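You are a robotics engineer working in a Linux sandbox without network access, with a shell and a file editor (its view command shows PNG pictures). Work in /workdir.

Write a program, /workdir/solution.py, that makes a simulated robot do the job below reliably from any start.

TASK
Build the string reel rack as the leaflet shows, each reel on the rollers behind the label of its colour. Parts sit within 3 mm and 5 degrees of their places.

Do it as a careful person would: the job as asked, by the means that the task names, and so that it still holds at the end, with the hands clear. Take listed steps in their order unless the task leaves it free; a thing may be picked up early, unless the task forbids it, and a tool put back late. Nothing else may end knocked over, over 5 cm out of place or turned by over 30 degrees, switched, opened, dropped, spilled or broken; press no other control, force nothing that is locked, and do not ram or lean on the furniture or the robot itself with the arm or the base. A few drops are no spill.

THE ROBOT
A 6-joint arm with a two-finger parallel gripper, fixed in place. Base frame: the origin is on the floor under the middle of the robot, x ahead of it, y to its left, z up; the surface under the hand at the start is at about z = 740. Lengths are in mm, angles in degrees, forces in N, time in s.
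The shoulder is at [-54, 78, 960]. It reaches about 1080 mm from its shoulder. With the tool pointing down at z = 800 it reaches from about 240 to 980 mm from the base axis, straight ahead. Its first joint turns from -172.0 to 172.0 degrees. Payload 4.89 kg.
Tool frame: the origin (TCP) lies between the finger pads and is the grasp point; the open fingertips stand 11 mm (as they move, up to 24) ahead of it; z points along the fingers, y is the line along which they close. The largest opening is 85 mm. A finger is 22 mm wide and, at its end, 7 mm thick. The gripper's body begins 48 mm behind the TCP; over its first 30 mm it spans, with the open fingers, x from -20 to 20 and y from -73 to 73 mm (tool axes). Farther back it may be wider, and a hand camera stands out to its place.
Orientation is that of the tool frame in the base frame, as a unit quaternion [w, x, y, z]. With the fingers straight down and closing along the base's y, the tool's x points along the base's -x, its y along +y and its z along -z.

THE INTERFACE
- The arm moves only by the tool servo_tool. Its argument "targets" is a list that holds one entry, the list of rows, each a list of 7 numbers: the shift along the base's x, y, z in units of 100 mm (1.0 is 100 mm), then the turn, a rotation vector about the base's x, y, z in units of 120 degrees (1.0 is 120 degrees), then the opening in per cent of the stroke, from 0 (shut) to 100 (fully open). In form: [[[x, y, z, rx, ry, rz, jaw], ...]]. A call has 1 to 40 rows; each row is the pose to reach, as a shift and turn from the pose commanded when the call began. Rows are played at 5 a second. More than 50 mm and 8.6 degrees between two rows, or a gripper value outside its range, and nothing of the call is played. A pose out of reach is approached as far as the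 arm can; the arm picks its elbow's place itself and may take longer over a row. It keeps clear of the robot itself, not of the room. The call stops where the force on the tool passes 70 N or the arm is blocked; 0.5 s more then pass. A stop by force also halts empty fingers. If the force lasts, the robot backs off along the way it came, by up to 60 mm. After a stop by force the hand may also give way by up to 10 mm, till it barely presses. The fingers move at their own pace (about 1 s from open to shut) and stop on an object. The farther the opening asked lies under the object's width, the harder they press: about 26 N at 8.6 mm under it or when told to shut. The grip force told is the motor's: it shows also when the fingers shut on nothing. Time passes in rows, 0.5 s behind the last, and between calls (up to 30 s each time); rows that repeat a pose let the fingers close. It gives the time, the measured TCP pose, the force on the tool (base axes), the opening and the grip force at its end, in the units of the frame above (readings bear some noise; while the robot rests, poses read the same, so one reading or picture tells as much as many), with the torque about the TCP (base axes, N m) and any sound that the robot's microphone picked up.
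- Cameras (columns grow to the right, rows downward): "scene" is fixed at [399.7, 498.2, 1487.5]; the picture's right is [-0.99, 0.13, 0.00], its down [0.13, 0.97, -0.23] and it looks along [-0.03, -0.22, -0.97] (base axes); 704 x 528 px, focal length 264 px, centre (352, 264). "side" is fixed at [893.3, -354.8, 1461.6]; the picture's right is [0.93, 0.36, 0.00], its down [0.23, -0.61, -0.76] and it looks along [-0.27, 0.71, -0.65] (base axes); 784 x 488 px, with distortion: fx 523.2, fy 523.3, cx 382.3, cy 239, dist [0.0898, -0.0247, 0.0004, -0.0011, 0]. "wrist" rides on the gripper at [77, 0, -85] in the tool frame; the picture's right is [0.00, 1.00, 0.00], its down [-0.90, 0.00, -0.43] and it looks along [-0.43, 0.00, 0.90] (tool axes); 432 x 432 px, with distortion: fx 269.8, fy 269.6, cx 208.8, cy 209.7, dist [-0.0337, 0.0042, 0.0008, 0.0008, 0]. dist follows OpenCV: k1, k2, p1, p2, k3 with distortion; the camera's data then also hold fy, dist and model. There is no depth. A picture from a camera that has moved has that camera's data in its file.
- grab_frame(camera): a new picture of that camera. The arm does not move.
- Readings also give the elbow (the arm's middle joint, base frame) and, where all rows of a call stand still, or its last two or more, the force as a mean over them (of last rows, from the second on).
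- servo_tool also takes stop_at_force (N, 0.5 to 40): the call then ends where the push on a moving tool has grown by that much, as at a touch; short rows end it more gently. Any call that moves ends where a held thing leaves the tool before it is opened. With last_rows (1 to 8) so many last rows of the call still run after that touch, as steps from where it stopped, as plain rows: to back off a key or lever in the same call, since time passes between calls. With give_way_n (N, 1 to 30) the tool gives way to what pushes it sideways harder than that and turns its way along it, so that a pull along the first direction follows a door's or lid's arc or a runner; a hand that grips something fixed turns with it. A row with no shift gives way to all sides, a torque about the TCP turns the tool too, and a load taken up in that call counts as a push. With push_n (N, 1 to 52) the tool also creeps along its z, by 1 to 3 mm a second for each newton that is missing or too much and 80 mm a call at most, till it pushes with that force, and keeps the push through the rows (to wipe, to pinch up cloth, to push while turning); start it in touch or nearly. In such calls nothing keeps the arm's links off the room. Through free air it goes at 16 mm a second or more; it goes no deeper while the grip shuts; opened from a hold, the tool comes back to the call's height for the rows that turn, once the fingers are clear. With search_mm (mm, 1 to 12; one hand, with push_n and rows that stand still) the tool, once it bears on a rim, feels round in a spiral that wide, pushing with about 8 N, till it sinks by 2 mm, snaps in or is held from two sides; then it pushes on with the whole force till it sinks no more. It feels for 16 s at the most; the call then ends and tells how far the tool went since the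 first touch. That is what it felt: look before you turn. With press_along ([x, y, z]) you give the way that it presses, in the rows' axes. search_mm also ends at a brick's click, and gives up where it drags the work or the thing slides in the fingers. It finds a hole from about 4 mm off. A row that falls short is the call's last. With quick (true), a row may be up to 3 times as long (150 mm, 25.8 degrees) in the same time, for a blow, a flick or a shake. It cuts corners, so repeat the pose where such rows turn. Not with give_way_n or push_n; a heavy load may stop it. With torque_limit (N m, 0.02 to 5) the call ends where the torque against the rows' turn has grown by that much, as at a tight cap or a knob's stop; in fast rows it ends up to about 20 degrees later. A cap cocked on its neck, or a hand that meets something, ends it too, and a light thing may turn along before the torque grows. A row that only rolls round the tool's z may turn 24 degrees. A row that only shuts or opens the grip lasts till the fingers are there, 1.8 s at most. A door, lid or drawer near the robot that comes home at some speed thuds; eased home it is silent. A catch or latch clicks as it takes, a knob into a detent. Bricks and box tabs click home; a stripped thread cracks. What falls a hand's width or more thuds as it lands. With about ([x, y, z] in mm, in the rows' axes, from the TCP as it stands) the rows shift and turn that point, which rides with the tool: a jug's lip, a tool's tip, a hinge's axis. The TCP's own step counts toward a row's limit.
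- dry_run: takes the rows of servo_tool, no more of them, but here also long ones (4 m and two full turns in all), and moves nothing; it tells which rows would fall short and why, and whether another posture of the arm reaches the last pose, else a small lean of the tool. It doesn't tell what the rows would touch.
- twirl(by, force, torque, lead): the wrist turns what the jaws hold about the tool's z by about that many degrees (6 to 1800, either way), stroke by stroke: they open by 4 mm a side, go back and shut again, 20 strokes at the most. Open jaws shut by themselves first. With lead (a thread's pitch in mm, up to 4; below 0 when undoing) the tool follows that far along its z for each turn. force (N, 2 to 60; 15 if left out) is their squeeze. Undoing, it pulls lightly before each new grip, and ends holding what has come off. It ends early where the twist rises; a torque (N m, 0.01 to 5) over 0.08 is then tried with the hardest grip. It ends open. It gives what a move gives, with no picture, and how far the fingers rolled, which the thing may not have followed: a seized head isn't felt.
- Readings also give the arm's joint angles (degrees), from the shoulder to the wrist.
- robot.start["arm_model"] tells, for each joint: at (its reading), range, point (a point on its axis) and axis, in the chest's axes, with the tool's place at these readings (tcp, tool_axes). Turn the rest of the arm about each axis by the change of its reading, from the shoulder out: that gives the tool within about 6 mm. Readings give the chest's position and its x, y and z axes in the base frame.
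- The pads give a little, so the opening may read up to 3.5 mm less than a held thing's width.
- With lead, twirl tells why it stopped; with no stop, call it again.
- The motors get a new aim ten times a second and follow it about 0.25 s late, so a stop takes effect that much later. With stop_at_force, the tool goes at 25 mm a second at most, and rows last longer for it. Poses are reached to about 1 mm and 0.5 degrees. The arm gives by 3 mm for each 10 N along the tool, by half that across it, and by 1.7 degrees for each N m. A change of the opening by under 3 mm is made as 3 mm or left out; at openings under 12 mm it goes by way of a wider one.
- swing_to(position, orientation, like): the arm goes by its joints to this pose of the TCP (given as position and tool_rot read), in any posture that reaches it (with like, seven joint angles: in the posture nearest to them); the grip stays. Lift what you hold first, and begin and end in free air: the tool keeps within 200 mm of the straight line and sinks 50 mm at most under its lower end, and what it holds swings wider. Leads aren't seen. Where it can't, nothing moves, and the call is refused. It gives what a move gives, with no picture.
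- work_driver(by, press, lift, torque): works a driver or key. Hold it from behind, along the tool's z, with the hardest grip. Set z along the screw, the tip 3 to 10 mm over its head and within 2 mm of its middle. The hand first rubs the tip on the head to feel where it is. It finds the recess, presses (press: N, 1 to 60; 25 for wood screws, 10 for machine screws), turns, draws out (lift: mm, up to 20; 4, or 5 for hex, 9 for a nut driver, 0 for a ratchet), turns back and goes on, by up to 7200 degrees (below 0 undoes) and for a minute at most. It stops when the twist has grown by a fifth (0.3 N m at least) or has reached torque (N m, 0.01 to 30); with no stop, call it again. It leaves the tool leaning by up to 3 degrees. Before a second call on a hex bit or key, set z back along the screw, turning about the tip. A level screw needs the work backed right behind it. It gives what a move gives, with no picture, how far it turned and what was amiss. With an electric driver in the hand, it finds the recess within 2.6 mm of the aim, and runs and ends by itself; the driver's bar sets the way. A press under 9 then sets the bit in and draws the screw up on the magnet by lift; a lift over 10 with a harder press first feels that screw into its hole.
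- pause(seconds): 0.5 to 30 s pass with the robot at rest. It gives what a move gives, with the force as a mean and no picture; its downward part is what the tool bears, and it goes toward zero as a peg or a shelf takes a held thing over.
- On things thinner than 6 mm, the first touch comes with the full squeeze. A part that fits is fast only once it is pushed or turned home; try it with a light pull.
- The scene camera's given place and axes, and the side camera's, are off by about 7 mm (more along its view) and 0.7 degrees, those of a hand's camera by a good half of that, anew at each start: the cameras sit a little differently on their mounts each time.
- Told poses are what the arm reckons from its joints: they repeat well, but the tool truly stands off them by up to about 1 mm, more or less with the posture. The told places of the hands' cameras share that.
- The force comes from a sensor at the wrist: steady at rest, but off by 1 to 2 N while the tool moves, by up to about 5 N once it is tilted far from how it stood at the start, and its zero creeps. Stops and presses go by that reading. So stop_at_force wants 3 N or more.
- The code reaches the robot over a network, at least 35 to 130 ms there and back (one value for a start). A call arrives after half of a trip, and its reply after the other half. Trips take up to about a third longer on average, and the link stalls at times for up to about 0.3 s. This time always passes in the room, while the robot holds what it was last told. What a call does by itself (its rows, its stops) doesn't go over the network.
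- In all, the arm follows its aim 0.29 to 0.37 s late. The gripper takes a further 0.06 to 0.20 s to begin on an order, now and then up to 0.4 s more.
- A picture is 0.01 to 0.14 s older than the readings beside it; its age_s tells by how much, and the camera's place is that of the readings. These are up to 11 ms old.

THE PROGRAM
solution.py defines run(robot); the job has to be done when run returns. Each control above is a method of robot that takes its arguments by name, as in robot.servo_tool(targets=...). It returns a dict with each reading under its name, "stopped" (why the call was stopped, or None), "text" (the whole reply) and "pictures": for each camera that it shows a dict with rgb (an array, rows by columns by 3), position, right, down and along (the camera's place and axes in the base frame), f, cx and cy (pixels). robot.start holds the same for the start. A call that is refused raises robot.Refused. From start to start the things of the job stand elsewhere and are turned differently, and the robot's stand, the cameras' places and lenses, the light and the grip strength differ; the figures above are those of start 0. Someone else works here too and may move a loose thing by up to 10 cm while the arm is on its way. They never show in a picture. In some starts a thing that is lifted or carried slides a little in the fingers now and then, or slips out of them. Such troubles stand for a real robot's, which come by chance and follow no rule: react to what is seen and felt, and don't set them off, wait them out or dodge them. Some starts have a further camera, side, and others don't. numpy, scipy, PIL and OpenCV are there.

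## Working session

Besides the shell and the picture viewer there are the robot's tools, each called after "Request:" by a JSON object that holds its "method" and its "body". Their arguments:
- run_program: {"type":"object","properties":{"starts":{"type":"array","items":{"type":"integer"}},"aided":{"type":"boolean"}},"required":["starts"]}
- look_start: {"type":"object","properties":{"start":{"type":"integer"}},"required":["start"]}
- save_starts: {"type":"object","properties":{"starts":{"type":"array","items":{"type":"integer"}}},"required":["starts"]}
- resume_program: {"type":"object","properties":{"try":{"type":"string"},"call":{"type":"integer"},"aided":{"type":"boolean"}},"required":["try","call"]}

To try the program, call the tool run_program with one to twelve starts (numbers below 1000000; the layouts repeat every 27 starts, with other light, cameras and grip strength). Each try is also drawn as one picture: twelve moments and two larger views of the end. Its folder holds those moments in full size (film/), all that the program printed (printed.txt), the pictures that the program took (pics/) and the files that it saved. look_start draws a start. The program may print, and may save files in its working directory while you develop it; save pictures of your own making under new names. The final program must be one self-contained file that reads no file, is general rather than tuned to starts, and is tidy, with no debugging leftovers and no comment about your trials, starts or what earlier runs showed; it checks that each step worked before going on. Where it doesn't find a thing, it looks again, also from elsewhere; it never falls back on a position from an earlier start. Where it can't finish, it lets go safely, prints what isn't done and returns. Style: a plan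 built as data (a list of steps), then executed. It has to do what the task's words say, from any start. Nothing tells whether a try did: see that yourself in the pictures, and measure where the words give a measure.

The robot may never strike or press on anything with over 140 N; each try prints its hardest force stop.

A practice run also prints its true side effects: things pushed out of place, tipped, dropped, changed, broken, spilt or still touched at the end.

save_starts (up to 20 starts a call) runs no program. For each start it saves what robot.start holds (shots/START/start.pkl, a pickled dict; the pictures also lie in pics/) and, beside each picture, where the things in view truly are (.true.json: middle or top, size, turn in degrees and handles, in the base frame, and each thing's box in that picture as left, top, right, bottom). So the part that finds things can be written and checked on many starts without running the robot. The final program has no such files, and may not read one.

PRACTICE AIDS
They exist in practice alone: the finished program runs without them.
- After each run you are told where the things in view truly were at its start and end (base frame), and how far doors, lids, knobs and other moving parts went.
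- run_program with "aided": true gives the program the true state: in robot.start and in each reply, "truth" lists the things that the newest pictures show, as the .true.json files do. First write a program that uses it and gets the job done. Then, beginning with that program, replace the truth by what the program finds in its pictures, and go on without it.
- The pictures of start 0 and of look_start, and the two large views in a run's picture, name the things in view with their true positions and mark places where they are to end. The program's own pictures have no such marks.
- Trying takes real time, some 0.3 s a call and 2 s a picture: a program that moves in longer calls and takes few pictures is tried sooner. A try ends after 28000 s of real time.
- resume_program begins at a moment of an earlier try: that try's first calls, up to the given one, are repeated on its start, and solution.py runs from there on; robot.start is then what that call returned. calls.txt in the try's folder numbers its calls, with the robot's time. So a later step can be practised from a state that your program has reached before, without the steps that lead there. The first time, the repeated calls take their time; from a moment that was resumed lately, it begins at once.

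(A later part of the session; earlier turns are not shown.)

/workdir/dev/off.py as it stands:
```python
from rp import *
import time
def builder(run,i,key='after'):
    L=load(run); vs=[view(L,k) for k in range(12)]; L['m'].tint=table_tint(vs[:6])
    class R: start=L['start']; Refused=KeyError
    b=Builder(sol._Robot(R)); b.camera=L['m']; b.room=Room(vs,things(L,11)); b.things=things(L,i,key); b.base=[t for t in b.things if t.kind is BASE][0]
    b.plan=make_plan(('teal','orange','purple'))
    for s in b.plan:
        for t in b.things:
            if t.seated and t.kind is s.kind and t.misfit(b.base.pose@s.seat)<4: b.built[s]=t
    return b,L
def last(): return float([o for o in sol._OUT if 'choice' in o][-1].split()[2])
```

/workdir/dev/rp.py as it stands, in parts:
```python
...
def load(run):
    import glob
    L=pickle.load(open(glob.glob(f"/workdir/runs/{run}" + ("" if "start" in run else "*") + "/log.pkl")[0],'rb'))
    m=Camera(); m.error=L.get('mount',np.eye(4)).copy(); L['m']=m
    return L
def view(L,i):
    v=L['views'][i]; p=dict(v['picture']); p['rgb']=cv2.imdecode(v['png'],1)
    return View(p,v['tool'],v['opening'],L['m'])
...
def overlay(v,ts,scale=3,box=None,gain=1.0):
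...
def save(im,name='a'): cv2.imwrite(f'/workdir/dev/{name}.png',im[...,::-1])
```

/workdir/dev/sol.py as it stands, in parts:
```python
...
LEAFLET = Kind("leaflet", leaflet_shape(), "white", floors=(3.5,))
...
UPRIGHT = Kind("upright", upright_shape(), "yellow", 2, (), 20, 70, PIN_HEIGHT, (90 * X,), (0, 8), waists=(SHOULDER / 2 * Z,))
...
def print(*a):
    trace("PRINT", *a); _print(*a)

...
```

Request:
{"method": "run_program", "body": {"starts": [0,6,20,23,1,3,4,8,10,13,19,21], "aided": true}}

```text
start 0: the program ran to its end; ended at 1043 s after 498 calls; force stops 0; side effects: none; picture: runs/018_start0/film.png
truly, at the start (base frame, mm): reel rack base middle [667.0, 343.0, 763.0], turned -48.0 degrees; black divider middle [405.0, 644.0, 778.0], turned 76.0 degrees; black divider middle [381.0, 744.0, 770.0], turned 128.0 degrees; black divider middle [502.0, 655.0, 778.0], turned 36.0 degrees; black divider middle [600.0, 666.0, 770.0], turned 20.0 degrees; steel roller middle [339.0, 453.0, 758.0], turned -135.0 degrees; yellow upright middle [545.0, 499.0, 841.0], turned -45.0 degrees; steel roller middle [378.0, 491.0, 758.0], turned -135.0 degrees; yellow upright middle [595.0, 548.0, 841.0], turned -45.0 degrees; wooden top bar middle [419.0, 532.0, 763.0], turned -45.0 degrees; teal string reel middle [867.0, 132.0, 808.0], turned -135.0 degrees; orange string reel middle [916.0, 82.0, 808.0], turned -135.0 degrees; purple string reel middle [820.0, 184.0, 808.0], turned -135.0 degrees; rack parts board middle [430.0, 543.0, 754.0], turned -45.0 degrees
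truly, at the end (base frame, mm): reel rack base middle [667.0, 343.0, 763.0], turned -48.0 degrees; black divider middle [620.0, 410.0, 780.0], turned 132.0 degrees; black divider middle [693.0, 331.0, 780.0], turned 132.0 degrees; black divider middle [729.0, 291.0, 780.0], turned -48.0 degrees; black divider middle [657.0, 371.0, 780.0], turned -48.0 degrees; steel roller middle [649.0, 327.0, 800.0], turned -138.0 degrees; yellow upright middle [597.0, 436.0, 855.0], turned -112.0 degrees; steel roller middle [701.0, 374.0, 800.0], turned -138.0 degrees; yellow upright middle [753.0, 265.0, 855.0], turned 59.0 degrees; wooden top bar middle [675.0, 351.0, 937.0], turned -48.0 degrees; teal string reel middle [639.0, 391.0, 856.0], turned -138.0 degrees; orange string reel middle [676.0, 350.0, 856.0], turned -138.0 degrees; purple string reel middle [711.0, 311.0, 856.0], turned -138.0 degrees
divider into slot 1: staged drop 9/23
divider into slot 2: the part slipped out of the fingers
divider into slot 2: staged drop 11/22
divider into slot 3: the part slipped out of the fingers
divider into slot 4: the fingers missed the divider
The rack is built.
real 1725 cpu 177

start 6: the program ran to its end; ended at 1239 s after 545 calls; force stops 0; side effects: rack web3 was dropped, not set down; rack web1 was dropped, not set down; rack web2 was dropped, not set down; picture: runs/018_start6/film.png
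truly, at the start (base frame, mm): reel rack base middle [678.0, 235.0, 763.0], turned 31.0 degrees; black divider middle [467.0, 564.0, 778.0], turned 28.0 degrees; black divider middle [425.0, 768.0, 770.0], turned -21.0 degrees; black divider middle [564.0, 616.0, 770.0], turned 37.0 degrees; black divider middle [517.0, 594.0, 778.0], turned -136.0 degrees; steel roller middle [355.0, 373.0, 758.0], turned -136.0 degrees; yellow upright middle [561.0, 417.0, 841.0], turned -46.0 degrees; steel roller middle [394.0, 411.0, 758.0], turned -136.0 degrees; yellow upright middle [611.0, 466.0, 841.0], turned -46.0 degrees; wooden top bar middle [435.0, 452.0, 763.0], turned -46.0 degrees; teal string reel middle [859.0, 69.0, 808.0], turned -139.0 degrees; orange string reel middle [905.0, 16.0, 808.0], turned -139.0 degrees; purple string reel middle [816.0, 125.0, 808.0], turned -139.0 degrees; rack parts board middle [446.0, 462.0, 754.0], turned -46.0 degrees
truly, at the end (base frame, mm): reel rack base middle [678.0, 236.0, 763.0], turned 31.0 degrees; black divider middle [696.0, 259.0, 780.0], turned 31.0 degrees; black divider middle [743.0, 287.0, 780.0], turned 31.0 degrees; black divider middle [650.0, 231.0, 780.0], turned -149.0 degrees; black divider middle [603.0, 204.0, 780.0], turned -149.0 degrees; steel roller middle [692.0, 216.0, 800.0], turned -59.0 degrees; yellow upright middle [561.0, 416.0, 841.0], turned -46.0 degrees; steel roller middle [656.0, 276.0, 800.0], turned -59.0 degrees; yellow upright middle [611.0, 466.0, 841.0], turned -45.0 degrees; wooden top bar middle [435.0, 452.0, 763.0], turned -46.0 degrees; teal string reel middle [627.0, 218.0, 856.0], turned 121.0 degrees; orange string reel middle [674.0, 245.0, 856.0], turned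 121.0 degrees; purple string reel middle [720.0, 274.0, 856.0], turned 121.0 degrees
divider into slot 1: staged drop 12/29
divider into slot 1: staged drop 5/22
divider into slot 1: staged drop 19/36
divider into slot 3: the part slipped out of the fingers
divider into slot 4: the fingers missed the divider
divider into slot 4: the part slipped out of the fingers
divider into slot 3: there is no room to grip the divider
divider into slot 3: there is no room to grip the divider
divider into slot 3: there is no room to grip the divider
divider into slot 3: there is no room to grip the divider
divider into slot 3: there is no room to grip the divider
divider into slot 3: there is no room to grip the divider
divider into slot 3: there is no room to grip the divider
divider into slot 3: there is no room to grip the divider
divider into slot 3: there is no room to grip the divider
divider into slot 3: there is no room to grip the divider
divider into slot 3: there is no room to grip the divider
divider into slot 3: there is no room to grip the divider
Giving up, as 16 tries did not get the divider into slot 3. Not done: divider into slot 3, upright onto pin 1, upright onto pin 2, top bar onto the uprights.
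real 2053 cpu 315

start 20: the program ran to its end; ended at 1480 s after 626 calls; force stops 0; side effects: rack web1 was dropped, not set down; rack web2 was dropped, not set down; rack web0 was dropped, not set down; picture: runs/018_start20/film.png
truly, at the start (base frame, mm): reel rack base middle [687.0, 306.0, 763.0], turned 49.0 degrees; black divider middle [432.0, 690.0, 778.0], turned -14.0 degrees; black divider middle [429.0, 828.0, 770.0], turned -36.0 degrees; black divider middle [520.0, 650.0, 778.0], turned 136.0 degrees; black divider middle [535.0, 575.0, 778.0], turned -40.0 degrees; steel roller middle [354.0, 442.0, 758.0], turned -130.0 degrees; yellow upright middle [555.0, 506.0, 841.0], turned -40.0 degrees; steel roller middle [389.0, 484.0, 758.0], turned -130.0 degrees; yellow upright middle [600.0, 559.0, 841.0], turned -40.0 degrees; wooden top bar middle [427.0, 529.0, 763.0], turned -40.0 degrees; teal string reel middle [867.0, 132.0, 808.0], turned -135.0 degrees; orange string reel middle [916.0, 82.0, 808.0], turned -135.0 degrees; purple string reel middle [820.0, 184.0, 808.0], turned -135.0 degrees; rack parts board middle [436.0, 540.0, 754.0], turned -40.0 degrees
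truly, at the end (base frame, mm): reel rack base middle [687.0, 306.0, 763.0], turned 49.0 degrees; black divider middle [662.0, 293.0, 780.0], turned 49.0 degrees; black divider middle [626.0, 252.0, 780.0], turned -131.0 degrees; black divider middle [732.0, 375.0, 780.0], turned -131.0 degrees; black divider middle [697.0, 334.0, 780.0], turned -131.0 degrees; steel roller middle [705.0, 291.0, 800.0], turned -41.0 degrees; yellow upright middle [603.0, 225.0, 855.0], turned -27.0 degrees; steel roller middle [653.0, 337.0, 800.0], turned -41.0 degrees; yellow upright middle [755.0, 401.0, 855.0], turned 165.0 degrees; wooden top bar middle [680.0, 313.0, 937.0], turned 49.0 degrees; teal string reel middle [644.0, 272.0, 856.0], turned 139.0 degrees; orange string reel middle [679.0, 313.0, 856.0], turned 139.0 degrees; purple string reel middle [714.0, 354.0, 856.0], turned 139.0 degrees
divider into slot 1: staged drop 4/22
divider into slot 1: staged drop 9/26
divider into slot 1: staged drop 12/28
divider into slot 3: the divider is not where it was
The rack is built.
real 2825 cpu 513

start 23: the program ran to its end; ended at 1488 s after 649 calls; force stops 0; side effects: rack web2 was dropped, not set down; rack web0 was dropped, not set down; rack web1 was dropped, not set down; picture: runs/018_start23/film.png
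truly, at the start (base frame, mm): reel rack base middle [499.0, 326.0, 763.0], turned -42.0 degrees; black divider middle [176.0, 734.0, 770.0], turned -28.0 degrees; black divider middle [351.0, 687.0, 778.0], turned 128.0 degrees; black divider middle [352.0, 617.0, 778.0], turned -43.0 degrees; black divider middle [392.0, 579.0, 778.0], turned -43.0 degrees; steel roller middle [204.0, 456.0, 758.0], turned -133.0 degrees; yellow upright middle [409.0, 508.0, 841.0], turned -43.0 degrees; steel roller middle [242.0, 496.0, 758.0], turned -133.0 degrees; yellow upright middle [457.0, 559.0, 841.0], turned -43.0 degrees; wooden top bar middle [282.0, 538.0, 763.0], turned -43.0 degrees; teal string reel middle [725.0, 132.0, 808.0], turned -135.0 degrees; orange string reel middle [775.0, 82.0, 808.0], turned -135.0 degrees; purple string reel middle [679.0, 184.0, 808.0], turned -135.0 degrees; rack parts board middle [292.0, 549.0, 754.0], turned -43.0 degrees
truly, at the end (base frame, mm): reel rack base middle [499.0, 326.0, 763.0], turned -42.0 degrees; black divider middle [446.0, 388.0, 780.0], turned 138.0 degrees; black divider middle [487.0, 352.0, 780.0], turned -42.0 degrees; black divider middle [568.0, 281.0, 780.0], turned -42.0 degrees; black divider middle [527.0, 317.0, 780.0], turned -42.0 degrees; steel roller middle [484.0, 307.0, 800.0], turned 48.0 degrees; yellow upright middle [594.0, 257.0, 855.0], turned 65.0 degrees; steel roller middle [532.0, 360.0, 800.0], turned 48.0 degrees; yellow upright middle [420.0, 411.0, 855.0], turned -100.0 degrees; wooden top bar middle [507.0, 334.0, 937.0], turned 138.0 degrees; teal string reel middle [466.0, 371.0, 855.0], turned -132.0 degrees; orange string reel middle [507.0, 334.0, 855.0], turned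 -132.0 degrees; purple string reel middle [547.0, 298.0, 855.0], turned -132.0 degrees
divider into slot 1: staged drop 5/18
divider into slot 1: staged drop 8/19
divider into slot 1: staged drop 12/23
divider into slot 1: the fingers missed the divider
divider into slot 1: the part slipped out of the fingers
The rack is built.
real 2582 cpu 391

start 1: the program ran to its end; ended at 929 s after 424 calls; force stops 0; side effects: rack web0 was dropped, not set down; rack web2 was dropped, not set down; rack web1 was dropped, not set down; picture: runs/018_start1/film.png
truly, at the start (base frame, mm): reel rack base middle [565.0, 403.0, 763.0], turned -48.0 degrees; black divider middle [399.0, 762.0, 778.0], turned -154.0 degrees; black divider middle [349.0, 867.0, 770.0], turned 143.0 degrees; black divider middle [245.0, 806.0, 770.0], turned -117.0 degrees; black divider middle [453.0, 624.0, 778.0], turned 128.0 degrees; steel roller middle [269.0, 523.0, 758.0], turned -135.0 degrees; yellow upright middle [474.0, 569.0, 841.0], turned -45.0 degrees; steel roller middle [308.0, 562.0, 758.0], turned -135.0 degrees; yellow upright middle [524.0, 619.0, 841.0], turned -45.0 degrees; wooden top bar middle [349.0, 603.0, 763.0], turned -45.0 degrees; teal string reel middle [796.0, 202.0, 808.0], turned -135.0 degrees; orange string reel middle [846.0, 153.0, 808.0], turned -135.0 degrees; purple string reel middle [750.0, 255.0, 808.0], turned -135.0 degrees; rack parts board middle [359.0, 614.0, 754.0], turned -45.0 degrees
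truly, at the end (base frame, mm): reel rack base middle [565.0, 403.0, 763.0], turned -48.0 degrees; black divider middle [591.0, 390.0, 780.0], turned 132.0 degrees; black divider middle [627.0, 350.0, 780.0], turned -48.0 degrees; black divider middle [519.0, 471.0, 780.0], turned 132.0 degrees; black divider middle [555.0, 431.0, 780.0], turned 132.0 degrees; steel roller middle [547.0, 387.0, 800.0], turned 42.0 degrees; yellow upright middle [650.0, 324.0, 855.0], turned 21.0 degrees; steel roller middle [600.0, 434.0, 800.0], turned 42.0 degrees; yellow upright middle [496.0, 497.0, 855.0], turned -127.0 degrees; wooden top bar middle [573.0, 411.0, 937.0], turned 132.0 degrees; teal string reel middle [537.0, 451.0, 856.0], turned -138.0 degrees; orange string reel middle [573.0, 411.0, 856.0], turned -138.0 degrees; purple string reel middle [609.0, 370.0, 856.0], turned -138.0 degrees
divider into slot 1: staged drop 12/21
divider into slot 1: staged drop 19/26
divider into slot 2: staged drop 15/23
The rack is built.
real 1621 cpu 175

start 3: the program ran to its end; ended at 941 s after 444 calls; force stops 0; side effects: rack web2 was dropped, not set down; rack web1 was dropped, not set down; rack web0 was dropped, not set down; picture: runs/018_start3/film.png
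truly, at the start (base frame, mm): reel rack base middle [617.0, 281.0, 763.0], turned -97.0 degrees; black divider middle [406.0, 775.0, 770.0], turned 171.0 degrees; black divider middle [387.0, 644.0, 778.0], turned -141.0 degrees; black divider middle [584.0, 613.0, 770.0], turned -140.0 degrees; black divider middle [470.0, 510.0, 778.0], turned -41.0 degrees; steel roller middle [281.0, 426.0, 758.0], turned -140.0 degrees; yellow upright middle [490.0, 453.0, 841.0], turned -50.0 degrees; steel roller middle [323.0, 462.0, 758.0], turned -140.0 degrees; yellow upright middle [544.0, 498.0, 841.0], turned -50.0 degrees; wooden top bar middle [317.0, 538.0, 763.0], turned -54.0 degrees; teal string reel middle [832.0, 96.0, 808.0], turned -135.0 degrees; orange string reel middle [881.0, 47.0, 808.0], turned -135.0 degrees; purple string reel middle [785.0, 149.0, 808.0], turned -135.0 degrees; reel board middle [833.0, 98.0, 771.0], turned -45.0 degrees
truly, at the end (base frame, mm): reel rack base middle [617.0, 281.0, 763.0], turned -97.0 degrees; black divider middle [624.0, 252.0, 780.0], turned 83.0 degrees; black divider middle [618.0, 199.0, 780.0], turned -97.0 degrees; black divider middle [638.0, 360.0, 780.0], turned 83.0 degrees; black divider middle [631.0, 306.0, 780.0], turned -97.0 degrees; steel roller middle [593.0, 284.0, 800.0], turned -7.0 degrees; yellow upright middle [642.0, 394.0, 855.0], turned -167.0 degrees; steel roller middle [663.0, 275.0, 800.0], turned -7.0 degrees; yellow upright middle [613.0, 164.0, 855.0], turned -21.0 degrees; wooden top bar middle [628.0, 280.0, 937.0], turned -97.0 degrees; teal string reel middle [635.0, 333.0, 855.0], turned 173.0 degrees; orange string reel middle [628.0, 279.0, 855.0], turned 173.0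 degrees; purple string reel middle [621.0, 225.0, 856.0], turned 173.0 degrees
divider into slot 1: staged drop 3/24
divider into slot 1: staged drop 5/29
divider into slot 1: staged drop 9/26
The rack is built.
real 1685 cpu 201

start 4: the program ran to its end; ended at 880 s after 409 calls; force stops 0; side effects: none; picture: runs/018_start4/film.png
truly, at the start (base frame, mm): reel rack base middle [629.0, 222.0, 763.0], turned 123.0 degrees; black divider middle [454.0, 654.0, 770.0], turned 91.0 degrees; black divider middle [549.0, 574.0, 770.0], turned 44.0 degrees; black divider middle [390.0, 511.0, 778.0], turned 21.0 degrees; black divider middle [496.0, 463.0, 778.0], turned -45.0 degrees; steel roller middle [304.0, 347.0, 758.0], turned -135.0 degrees; yellow upright middle [510.0, 392.0, 841.0], turned -45.0 degrees; steel roller middle [343.0, 385.0, 758.0], turned -135.0 degrees; yellow upright middle [559.0, 442.0, 841.0], turned -45.0 degrees; wooden top bar middle [384.0, 426.0, 763.0], turned -45.0 degrees; teal string reel middle [832.0, 25.0, 808.0], turned -135.0 degrees; orange string reel middle [881.0, -24.0, 808.0], turned -135.0 degrees; purple string reel middle [785.0, 78.0, 808.0], turned -135.0 degrees; rack parts board middle [395.0, 437.0, 754.0], turned -45.0 degrees
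truly, at the end (base frame, mm): reel rack base middle [629.0, 222.0, 763.0], turned 123.0 degrees; black divider middle [664.0, 148.0, 780.0], turned 123.0 degrees; black divider middle [634.0, 194.0, 780.0], turned 123.0 degrees; black divider middle [576.0, 284.0, 780.0], turned -57.0 degrees; black divider middle [605.0, 239.0, 780.0], turned -57.0 degrees; steel roller middle [650.0, 236.0, 800.0], turned -147.0 degrees; yellow upright middle [683.0, 118.0, 855.0], turned 39.0 degrees; steel roller middle [591.0, 197.0, 800.0], turned -147.0 degrees; yellow upright middle [557.0, 314.0, 855.0], turned -110.0 degrees; wooden top bar middle [620.0, 216.0, 937.0], turned -57.0 degrees; teal string reel middle [650.0, 171.0, 856.0], turned -147.0 degrees; orange string reel middle [620.0, 217.0, 856.0], turned -147.0 degrees; purple string reel middle [591.0, 262.0, 856.0], turned -147.0 degrees
divider into slot 2: staged drop 15/22
divider into slot 2: staged drop 15/21
divider into slot 4: staged drop 10/17
The rack is built.
real 1585 cpu 196

start 8: the program ran to its end; ended at 762 s after 378 calls; force stops 0; side effects: rack web3 was dropped, not set down; rack web0 was dropped, not set down; rack web1 was dropped, not set down; picture: runs/018_start8/film.png
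truly, at the start (base frame, mm): reel rack base middle [612.0, 297.0, 763.0], turned -107.0 degrees; black divider middle [392.0, 664.0, 778.0], turned -49.0 degrees; black divider middle [429.0, 622.0, 778.0], turned -49.0 degrees; black divider middle [454.0, 533.0, 778.0], turned -159.0 degrees; black divider middle [373.0, 744.0, 770.0], turned 5.0 degrees; steel roller middle [302.0, 435.0, 758.0], turned -139.0 degrees; yellow upright middle [510.0, 465.0, 841.0], turned -49.0 degrees; steel roller middle [343.0, 471.0, 758.0], turned -139.0 degrees; yellow upright middle [563.0, 511.0, 841.0], turned -49.0 degrees; wooden top bar middle [387.0, 509.0, 763.0], turned -49.0 degrees; teal string reel middle [832.0, 96.0, 808.0], turned -135.0 degrees; orange string reel middle [881.0, 47.0, 808.0], turned -135.0 degrees; purple string reel middle [785.0, 149.0, 808.0], turned -135.0 degrees; rack parts board middle [399.0, 518.0, 754.0], turned -49.0 degrees
truly, at the end (base frame, mm): reel rack base middle [612.0, 297.0, 763.0], turned -107.0 degrees; black divider middle [599.0, 217.0, 780.0], turned 73.0 degrees; black divider middle [614.0, 268.0, 780.0], turned -107.0 degrees; black divider middle [630.0, 320.0, 780.0], turned -107.0 degrees; black divider middle [646.0, 372.0, 780.0], turned -107.0 degrees; steel roller middle [589.0, 305.0, 800.0], turned 163.0 degrees; yellow upright middle [657.0, 405.0, 855.0], turned -179.0 degrees; steel roller middle [656.0, 284.0, 800.0], turned 163.0 degrees; yellow upright middle [588.0, 184.0, 855.0], turned -30.0 degrees; wooden top bar middle [623.0, 295.0, 937.0], turned -107.0 degrees; teal string reel middle [639.0, 346.0, 856.0], turned 163.0 degrees; orange string reel middle [623.0, 294.0, 856.0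], turned 163.0 degrees; purple string reel middle [606.0, 243.0, 856.0], turned 163.0 degrees
divider into slot 1: staged drop 3/20
divider into slot 1: staged drop 21/27
divider into slot 2: staged drop 16/22
The rack is built.
real 1575 cpu 206

start 10: the program ran to its end; ended at 817 s after 414 calls; force stops 0; side effects: rack web0 was dropped, not set down; rack web1 was dropped, not set down; rack web3 was dropped, not set down; picture: runs/018_start10/film.png
truly, at the start (base frame, mm): reel rack base middle [674.0, 328.0, 763.0], turned 145.0 degrees; black divider middle [474.0, 769.0, 778.0], turned -64.0 degrees; black divider middle [601.0, 709.0, 770.0], turned 51.0 degrees; black divider middle [444.0, 683.0, 778.0], turned 130.0 degrees; black divider middle [540.0, 614.0, 778.0], turned -47.0 degrees; steel roller middle [345.0, 503.0, 758.0], turned -137.0 degrees; yellow upright middle [552.0, 543.0, 841.0], turned -47.0 degrees; steel roller middle [385.0, 541.0, 758.0], turned -137.0 degrees; yellow upright middle [603.0, 591.0, 841.0], turned -47.0 degrees; wooden top bar middle [427.0, 581.0, 763.0], turned -47.0 degrees; teal string reel middle [902.0, 167.0, 808.0], turned -135.0 degrees; orange string reel middle [952.0, 117.0, 808.0], turned -135.0 degrees; purple string reel middle [856.0, 219.0, 808.0], turned -135.0 degrees
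truly, at the end (base frame, mm): reel rack base middle [674.0, 328.0, 763.0], turned 145.0 degrees; black divider middle [690.0, 304.0, 780.0], turned -34.0 degrees; black divider middle [601.0, 365.0, 780.0], turned 146.0 degrees; black divider middle [734.0, 273.0, 780.0], turned 146.0 degrees; black divider middle [646.0, 334.0, 780.0], turned -35.0 degrees; steel roller middle [688.0, 348.0, 800.0], turned 56.0 degrees; yellow upright middle [572.0, 385.0, 855.0], turned -102.0 degrees; steel roller middle [648.0, 290.0, 800.0], turned 55.0 degrees; yellow upright middle [764.0, 253.0, 855.0], turned 49.0 degrees; wooden top bar middle [668.0, 319.0, 937.0], turned 146.0 degrees; teal string reel middle [712.0, 289.0, 856.0], turned -125.0 degrees; orange string reel middle [667.0, 319.0, 855.0], turned -125.0 degrees; purple string reel middle [623.0, 349.0, 856.0], turned -125.0 degrees
divider into slot 2: staged drop 15/24
divider into slot 3: staged drop 14/23
divider into slot 3: the part slipped out of the fingers
divider into slot 3: staged drop 1/19
divider into slot 4: the part slipped out of the fingers
The rack is built.
real 1632 cpu 208

start 13: the program ran to its end; ended at 1512 s after 670 calls; force stops 0; side effects: rack web3 was dropped, not set down; rack web2 was dropped, not set down; rack web0 was dropped, not set down; picture: runs/018_start13/film.png
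truly, at the start (base frame, mm): reel rack base middle [619.0, 377.0, 763.0], turned -48.0 degrees; black divider middle [526.0, 737.0, 770.0], turned -140.0 degrees; black divider middle [389.0, 746.0, 778.0], turned 138.0 degrees; black divider middle [445.0, 643.0, 778.0], turned -50.0 degrees; black divider middle [481.0, 600.0, 778.0], turned -50.0 degrees; steel roller middle [280.0, 501.0, 758.0], turned -140.0 degrees; yellow upright middle [489.0, 529.0, 841.0], turned -50.0 degrees; steel roller middle [322.0, 536.0, 758.0], turned -140.0 degrees; yellow upright middle [542.0, 574.0, 841.0], turned -50.0 degrees; wooden top bar middle [376.0, 568.0, 763.0], turned 125.0 degrees; teal string reel middle [832.0, 167.0, 808.0], turned -135.0 degrees; orange string reel middle [881.0, 118.0, 808.0], turned -135.0 degrees; purple string reel middle [785.0, 219.0, 808.0], turned -135.0 degrees; rack parts board middle [378.0, 583.0, 754.0], turned -50.0 degrees
truly, at the end (base frame, mm): reel rack base middle [619.0, 377.0, 763.0], turned -48.0 degrees; black divider middle [645.0, 364.0, 780.0], turned 132.0 degrees; black divider middle [573.0, 445.0, 780.0], turned 132.0 degrees; black divider middle [681.0, 324.0, 780.0], turned 132.0 degrees; black divider middle [609.0, 405.0, 780.0], turned 132.0 degrees; steel roller middle [600.0, 361.0, 800.0], turned 42.0 degrees; yellow upright middle [704.0, 298.0, 855.0], turned 33.0 degrees; steel roller middle [653.0, 408.0, 800.0], turned 42.0 degrees; yellow upright middle [550.0, 471.0, 855.0], turned -121.0 degrees; wooden top bar middle [627.0, 384.0, 937.0], turned -48.0 degrees; teal string reel middle [591.0, 425.0, 856.0], turned -138.0 degrees; orange string reel middle [627.0, 384.0, 856.0], turned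 -138.0 degrees; purple string reel middle [663.0, 344.0, 856.0], turned -138.0 degrees
divider into slot 1: staged drop 9/17
divider into slot 2: staged drop 10/17
divider into slot 2: staged drop 8/23
divider into slot 3: the part slipped out of the fingers
divider into slot 4: the fingers met something beside the divider
divider into slot 4: the part slipped out of the fingers
The rack is built.
real 2239 cpu 253

start 19: the program ran to its end; ended at 938 s after 438 calls; force stops 0; side effects: none; picture: runs/018_start19/film.png
truly, at the start (base frame, mm): reel rack base middle [529.0, 279.0, 763.0], turned -140.0 degrees; black divider middle [309.0, 775.0, 770.0], turned 0.0 degrees; black divider middle [447.0, 748.0, 770.0], turned 179.0 degrees; black divider middle [421.0, 609.0, 778.0], turned -45.0 degrees; black divider middle [499.0, 599.0, 778.0], turned -58.0 degrees; steel roller middle [269.0, 453.0, 758.0], turned -135.0 degrees; yellow upright middle [474.0, 499.0, 841.0], turned -45.0 degrees; steel roller middle [308.0, 491.0, 758.0], turned -135.0 degrees; yellow upright middle [524.0, 548.0, 841.0], turned -45.0 degrees; wooden top bar middle [349.0, 532.0, 763.0], turned -45.0 degrees; teal string reel middle [796.0, 132.0, 808.0], turned -135.0 degrees; orange string reel middle [846.0, 82.0, 808.0], turned -135.0 degrees; purple string reel middle [750.0, 184.0, 808.0], turned -135.0 degrees; rack parts board middle [359.0, 543.0, 754.0], turned -45.0 degrees
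truly, at the end (base frame, mm): reel rack base middle [529.0, 279.0, 763.0], turned -140.0 degrees; black divider middle [515.0, 253.0, 780.0], turned 40.0 degrees; black divider middle [598.0, 322.0, 780.0], turned 40.0 degrees; black divider middle [473.0, 218.0, 780.0], turned -140.0 degrees; black divider middle [557.0, 288.0, 780.0], turned -140.0 degrees; steel roller middle [513.0, 297.0, 800.0], turned 130.0 degrees; yellow upright middle [625.0, 344.0, 855.0], turned 155.0 degrees; steel roller middle [558.0, 243.0, 800.0], turned 130.0 degrees; yellow upright middle [634.0, 482.0, 833.0], turned -79.0 degrees; wooden top bar middle [349.0, 532.0, 763.0], turned -45.0 degrees; teal string reel middle [578.0, 305.0, 856.0], turned 130.0 degrees; orange string reel middle [536.0, 270.0, 856.0], turned -50.0 degrees; purple string reel middle [494.0, 236.0, 856.0], turned 130.0 degrees
divider into slot 1: staged drop 6/23
divider into slot 1: the part slipped out of the fingers
divider into slot 3: staged drop 5/12
upright onto pin 2: the part slipped out of the fingers
upright onto pin 2: the part slipped out of the fingers
Giving up, as the upright is not to be found. Not done: upright onto pin 2, top bar onto the uprights.
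real 1711 cpu 223

start 21: the program ran to its end; ended at 1105 s after 505 calls; force stops 0; side effects: rack web3 was dropped, not set down; rack web0 was dropped, not set down; picture: runs/018_start21/film.png
truly, at the start (base frame, mm): reel rack base middle [640.0, 331.0, 763.0], turned -105.0 degrees; black divider middle [339.0, 746.0, 770.0], turned -99.0 degrees; black divider middle [576.0, 686.0, 770.0], turned 36.0 degrees; black divider middle [528.0, 593.0, 778.0], turned 112.0 degrees; black divider middle [484.0, 651.0, 778.0], turned 133.0 degrees; steel roller middle [339.0, 453.0, 758.0], turned -135.0 degrees; yellow upright middle [545.0, 499.0, 841.0], turned -45.0 degrees; steel roller middle [378.0, 491.0, 758.0], turned -135.0 degrees; yellow upright middle [595.0, 548.0, 841.0], turned -45.0 degrees; wooden top bar middle [419.0, 532.0, 763.0], turned -45.0 degrees; teal string reel middle [867.0, 132.0, 808.0], turned -135.0 degrees; orange string reel middle [916.0, 82.0, 808.0], turned -135.0 degrees; purple string reel middle [820.0, 184.0, 808.0], turned -135.0 degrees; rack parts board middle [430.0, 543.0, 754.0], turned -45.0 degrees
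truly, at the end (base frame, mm): reel rack base middle [640.0, 331.0, 763.0], turned -105.0 degrees; black divider middle [658.0, 354.0, 780.0], turned -105.0 degrees; black divider middle [672.0, 406.0, 780.0], turned -105.0 degrees; black divider middle [630.0, 250.0, 780.0], turned 75.0 degrees; black divider middle [644.0, 302.0, 780.0], turned -106.0 degrees; steel roller middle [685.0, 319.0, 800.0], turned -15.0 degrees; yellow upright middle [681.0, 440.0, 855.0], turned -174.0 degrees; steel roller middle [617.0, 338.0, 800.0], turned -15.0 degrees; yellow upright middle [620.0, 216.0, 855.0], turned -32.0 degrees; wooden top bar middle [651.0, 328.0, 937.0], turned 75.0 degrees; teal string reel middle [665.0, 380.0, 856.0], turned 165.0 degrees; orange string reel middle [651.0, 328.0, 856.0], turned 165.0 degrees; purple string reel middle [636.0, 276.0, 856.0], turned 165.0 degrees
divider into slot 1: staged drop 5/19
divider into slot 2: staged drop 18/35
divider into slot 2: staged drop 10/19
The rack is built.
real 2066 cpu 279
```

```bash
cd /workdir/runs; grep -E "seated\?" 018_start6/trace.txt | sed -n '1,60p' | awk '{print $1,$3,$(NF-3),$(NF-2),$(NF-1),$NF}' | paste - - - | cut -c1-170; echo; awk '/== step upright onto pin 2 1/{f=1} f' 018_start19/trace.txt | grep -vE "view|choice|settle" | cut -c1-150 | head -60; for d in 018*; do grep -E "seated\?" $d/trace.txt | awk -v d=$d '$NF>3.5 || $(NF-2)<0.5 {print d,$0}' | head -3; done
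```

```text
[97] divider 1 0.67 142 0.34	[122] divider 2 0.91 128 0.62	[195] divider 3 0.64 142 0.33
[342] divider 4 0.71 142 0.4	[348] divider 1 0.93 343 0.61	[348] divider 2 0.83 343 0.38
[348] divider 3 0.86 356 1.05	[348] divider 4 0.91 343 1.21	[364] roller notches 0.9 84 0.98
[380] roller notches 0.93 84 1.11	[386] divider 1 0.9 229 0.86	[386] divider 2 0.79 234 0.83
[386] divider 3 0.71 235 0.9	[386] divider 4 0.91 229 1.31	[386] roller notches 0.76 267 1.01
[386] roller notches 0.68 270 0.76	[402] teal label 0.92 98 0.45	[408] divider 2 0.66 216 0.29
[408] divider 3 0.73 235 0.92	[408] divider 4 0.92 229 1.18	[408] roller notches 0.8 188 1.11
[408] roller notches 0.7 188 0.92	[408] teal label 0.88 311 0.47	[425] orange label 0.84 97 0.72
[431] divider 4 0.91 216 1.31	[431] teal label 0.88 297 0.5	[431] orange label 0.89 348 0.89
[448] purple label 0.87 97 1.57	[454] divider 3 0.61 147 6.24	[454] teal label 0.87 305 0.5
[454] orange label 0.87 351 0.85	[454] purple label 0.72 343 1.48	[460] divider 3 0.6 147 6.07
[460] teal label 0.88 302 0.52	[460] orange label 0.89 351 0.81	[460] purple label 0.75 343 1.52
[467] teal label 0.86 271 0.38	[467] orange label 0.89 353 0.85	[467] purple label 0.8 327 1.37
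[474] teal label 0.84 272 0.47	[474] orange label 0.9 353 0.9	[474] purple label 0.78 327 1.37
[481] teal label 0.86 270 0.31	[481] orange label 0.89 352 0.82	[481] purple label 0.82 327 1.46
[488] teal label 0.85 273 0.45	[488] orange label 0.89 353 0.75	[488] purple label 0.81 327 1.34
[495] teal label 0.88 269 0.36	[495] orange label 0.9 353 0.77	[495] purple label 0.83 329 1.42
[502] teal label 0.84 270 0.43	[502] orange label 0.88 352 0.8	[502] purple label 0.83 327 1.45
[509] teal label 0.86 271 0.47	[509] orange label 0.89 351 0.8	[509] purple label 0.8 327 1.42
[516] teal label 0.82 271 0.69	[516] orange label 0.9 354 0.81	[516] purple label 0.79 329 1.39

[361] == step upright onto pin 2 1
[361] grip upright [631.26 480.5  831.55] [  0.     0.   150.34] lean 0.0 34 None
[363] fit part 0.89 139 [-0.03  0.19  0.  ] [-0.  0. -0.]
[366] gripped 20.0 [-0.6  0.   0.8] [0.17 0.3  0.01]
[367]    true yellow upright [632.0, 480.0, 903.0] -44.0 0 in tool [-0.7 -0.2 57.4] w 20.0
[368] fit held 0.85 107 [-0.06  0.11 -0.15] [-0.4  0.2  0. ] centre [ 0.32  0.41 58.7 ]
[369] TEXT ['heard: thud', 'stopped in row 7: the held thing left the tool; the commanded pose is now the measured one']
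[369]    true yellow upright [631.0, 479.0, 833.0] -63.0 1 in tool [-65.5  41.8 282.8] w 0.0
[369] PRINT upright onto pin 2: the part slipped out of the fingers
[370]    true yellow upright [631.0, 481.0, 833.0] -63.0 0 in tool [-66.4  44.3 282.7] w 0.0
[378] found base 0.77 [527.88 278.01 763.04] [  -0.     -0.   -140.03]
[378] seated? divider into slot 1 0.52 177 0.48
[378] seated? teal reel behind its label 0.76 269 1.21
[378] seated? upright onto pin 1 0.78 379 1.06
[378] found upright 0.74 [630.36 480.42 831.5 ] [ -0.     0.   102.67]
[378] == step upright onto pin 2 2
[378] grip upright [630.36 480.42 831.5 ] [ -0.     0.   150.34] lean 0.0 34 None
[380] fit part 0.93 139 [ 0.12 -0.01  0.  ] [ 0. -0.  0.]
[383] gripped 20.0 [-0.2 -0.2  0.2] [-0.39  0.63 -0.24]
[384]    true yellow upright [631.0, 480.0, 903.0] -63.0 0 in tool [-0.9 -0.2 57.1] w 20.0
[385] fit held 0.72 106 [-0.   -0.21 -0.8 ] [-0.4   0.18  0.  ] centre [-0.32  0.09 57.79]
[386] TEXT ['heard: thud', 'stopped in row 5: the held thing left the tool; the commanded pose is now the measured one']
[386]    true yellow upright [634.0, 483.0, 833.0] -79.0 0 in tool [-17.2   9.4 280.3] w 0.0
[386] PRINT upright onto pin 2: the part slipped out of the fingers
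[395] missing upright 0.04
[401] missing upright 0.04
[407] missing upright 0.04
[413] missing upright 0.04
[419] missing upright 0.04
[425] missing upright 0.04
[431] missing upright 0.04
[437] missing upright 0.04
[437] PRINT Giving up, as the upright is not to be found. Not done: upright onto pin 2, top bar onto the uprights.
018_start20 [385] seated? divider into slot 3 0.67 132 5.07
018_start3 [255] seated? roller into the front notches 0.73 130 16.57
018_start3 [261] seated? roller into the front notches 0.72 359 15.58
018_start3 [322] seated? roller into the front notches 0.76 193 9.38
018_start6 [454] seated? divider into slot 3 0.61 147 6.24
018_start6 [460] seated? divider into slot 3 0.6 147 6.07
```

```bash
cd /workdir/dev; awk '/== step roller into the front notches 1/{f=1} f' ../runs/018_start3/trace.txt | grep -vE "view|choice|settle|seated. (div|teal)|found" | cut -c1-150 | head -56; grep -E "^\[(39[0-9]|40[01])\] view" ../runs/018_start19/trace.txt; cat > t.py <<'E'
from off import *
L=load('018_start19'); ids=[i for i,v in enumerate(L['views']) if 388<v['call']<402]
b,L=builder('018_start19',ids[-1]); print([(t.kind.name,t.centre) for t in b.things if t.kind in (UPRIGHT,LEAFLET)], [t for t in L['start']['truth'] if 'leaflet' in t['name']])
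save(np.hstack([overlay(view(L,i),b.things,1.5) for i in ids[:3]]))
E
python3 t.py
```

```text
[238] == step roller into the front notches 1
[238] grip roller [279.83 426.64 758.  ] [-3.  0. 17.] lean 0.0 26 None
[240] fit part 0.72 159 [ 1.   -0.25  0.  ] [ 0.    0.   -0.16]
[243] gripped 11.9 [0.1 0.8 0.7] [ 0.2  0.3 -0.1]
[244]    true steel roller [281.0, 426.0, 798.0] -140.0 90 in tool [-0.5 -0.4 16.7] w 11.9
[245] fit held 0.55 113 [-0.63  0.21 -0.05] [-0.   -0.   -0.07] centre [-3.43  0.21 16.84]
[246]    true steel roller [592.0, 281.0, 840.0] 173.0 90 in tool [-0.8  0.1 16.9] w 11.5
[247] fit held 0.51 115 [ 0.52  0.15 -0.  ] [-0.    0.    0.09] centre [-2.91  0.35 16.84]
[247] fit base 0.88 57 [ 0.41 -0.    0.  ] [-0.    0.    0.04]
[250]    true steel roller [593.0, 281.0, 825.0] 173.0 90 in tool [-0.7 -0.7 16.7] w 11.5
[251] TEXT ["stopped in row 10: the force on the tool changed by as much as was asked; the commanded pose now lies on the row's line, as far along as 
[251]    true steel roller [593.0, 281.0, 807.0] 173.0 85 in tool [-0.6 -0.3 16.5] w 11.5
[251] inserted roller 0 True before [ -0.08   0.13 -24.78] after [ 0.12 -0.28 -6.59] [ 0.5 -0.3  1.4]
[252] fit held 0.42 33 [-0.8  -0.   30.08] [-0.   -1.03  0.  ] centre [-3.71  0.35 46.87]
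[252] height [-21.16 -25.67]
[255] seated? roller into the front notches 0.73 130 16.57
[261] seated? roller into the front notches 0.72 359 15.58
[261] == step roller into the front notches 2
[261] grip roller [591.55 281.89 804.2 ] [-3.    0.11 17.  ] lean 2.74 26 None
[263] fit part 0.74 84 [-0.28  0.73 -0.01] [ 0.02 -0.   -0.36]
[266] gripped 11.5 [-0.1 -0.9  0.7] [-0.05  0.11  0.07]
[267]    true steel roller [592.0, 282.0, 847.0] 173.0 85 in tool [-2.9 -0.1 14.2] w 11.5
[268] fit held 0.67 112 [ 0.62 -0.21 -1.81] [-0.01  0.   -0.06] centre [-2.39 -0.21 15.27]
[269]    true steel roller [592.0, 284.0, 841.0] -8.0 88 in tool [-2.8 -0.1 14.5] w 11.5
[270] fit held 0.72 112 [0.29 0.2  0.01] [0.   0.   0.09] centre [-2.1  -0.01 15.28]
[270] fit base 0.95 55 [0.43 0.21 0.  ] [-0.    0.   -0.02]
[273]    true steel roller [593.0, 284.0, 827.0] -7.0 88 in tool [-2.6 -0.7 13.9] w 11.5
[274] TEXT ["stopped in row 14: the force on the tool changed by as much as was asked; the commanded pose now lies on the row's line, as far along as 
[274]    true steel roller [593.0, 284.0, 800.0] -7.0 90 in tool [-2.7 -0.5 14.3] w 11.5
[274] inserted roller 0 True before [ -0.41   0.14 -25.54] after [0.19 0.02 1.05] [-1.  -0.2  1.6]
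[277] seated? roller into the front notches 0.85 86 1.48
[277] == step roller into the rear notches 1
[277] grip roller [322.7  461.86 758.  ] [-3.  0. 17.] lean 0.0 16 None
[279] fit part 0.7 152 [-0.27 -0.33  0.  ] [-0.   -0.   -0.01]
[282] gripped 11.9 [-0.2  0.2  0.5] [-0.01 -0.04 -0.2 ]
[283]    true steel roller [323.0, 461.0, 798.0] -140.0 90 in tool [-3.9  0.4 16.6] w 11.9
[284] fit held 0.81 114 [-0.13  0.12 -1.16] [ 0.   -0.    0.15] centre [-3.06  0.11 15.64]
[285]    true steel roller [662.0, 275.0, 839.0] -7.0 90 in tool [-3.6  0.  16.3] w 11.9
[286] fit held 0.78 114 [ 0.22  0.1  -0.02] [ 0.   -0.   -0.05] centre [-2.84  0.21 15.63]
[286] fit base 0.99 69 [ 0.07 -0.1   0.01] [-0.   -0.    0.02]
[289]    true steel roller [662.0, 275.0, 824.0] -7.0 90 in tool [-3.1 -0.7 16.8] w 11.5
[291] TEXT ["stopped in row 13: the force on the tool changed by as much as was asked; the commanded pose now lies on the row's line, as far along as 
[291]    true steel roller [663.0, 275.0, 800.0] -7.0 90 in tool [-3.7 -0.7 16.5] w 11.5
[291] inserted roller 0 True before [  0.15  -0.18 -25.  ] after [ 0.34 -0.34 -0.8 ] [-0.4 -0.6  0.8]
[294] seated? roller into the rear notches 0.84 85 1.52
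[300] seated? roller into the front notches 0.66 265 1.05
[300] seated? roller into the rear notches 0.8 260 0.63
[300] == step teal reel behind its label 1
[300] grip teal reel [831.8   96.04 805.22] [ 0.   -0.18 54.74] lean 0.08 44 None
[302] fit part 0.8 97 [-0.89 -1.33 -0.01] [ 0.    0.   -0.19]
[305] gripped 30.1 [-0.2 -0.8  0.8] [-0.13 -0.01  0.14]
[306]    true teal string reel [831.0, 97.0, 883.0] -135.0 90 in tool [ 0.4 -0.2 51.8] w 30.1
[307] fit held 0.57 70 [ 0.02  0.03 -2.02] [0.   0.   0.05] centre [-0.09  0.03 52.86]
[308]    true teal string reel [633.0, 333.0, 890.0] 173.0 90 in tool [ 0.9  0.2 52.7] w 30.1
[309] fit held 0.62 69 [ 0.67 -0.04 -0.82] [ 0.02  0.   -0.01] centre [ 0.59 -0.02 52.04]
[309] fit base 0.92 151 [0.27 0.21 0.01] [-0.   -0.   -0.05]
[391] view 120
[393] view 121
[395] view 122
[397] view 123
[399] view 124
[401] view 125
[('leaflet', array([823.89, 517.95, 874.15])), ('upright', array([623.86, 344.09, 853.54]))] []
```

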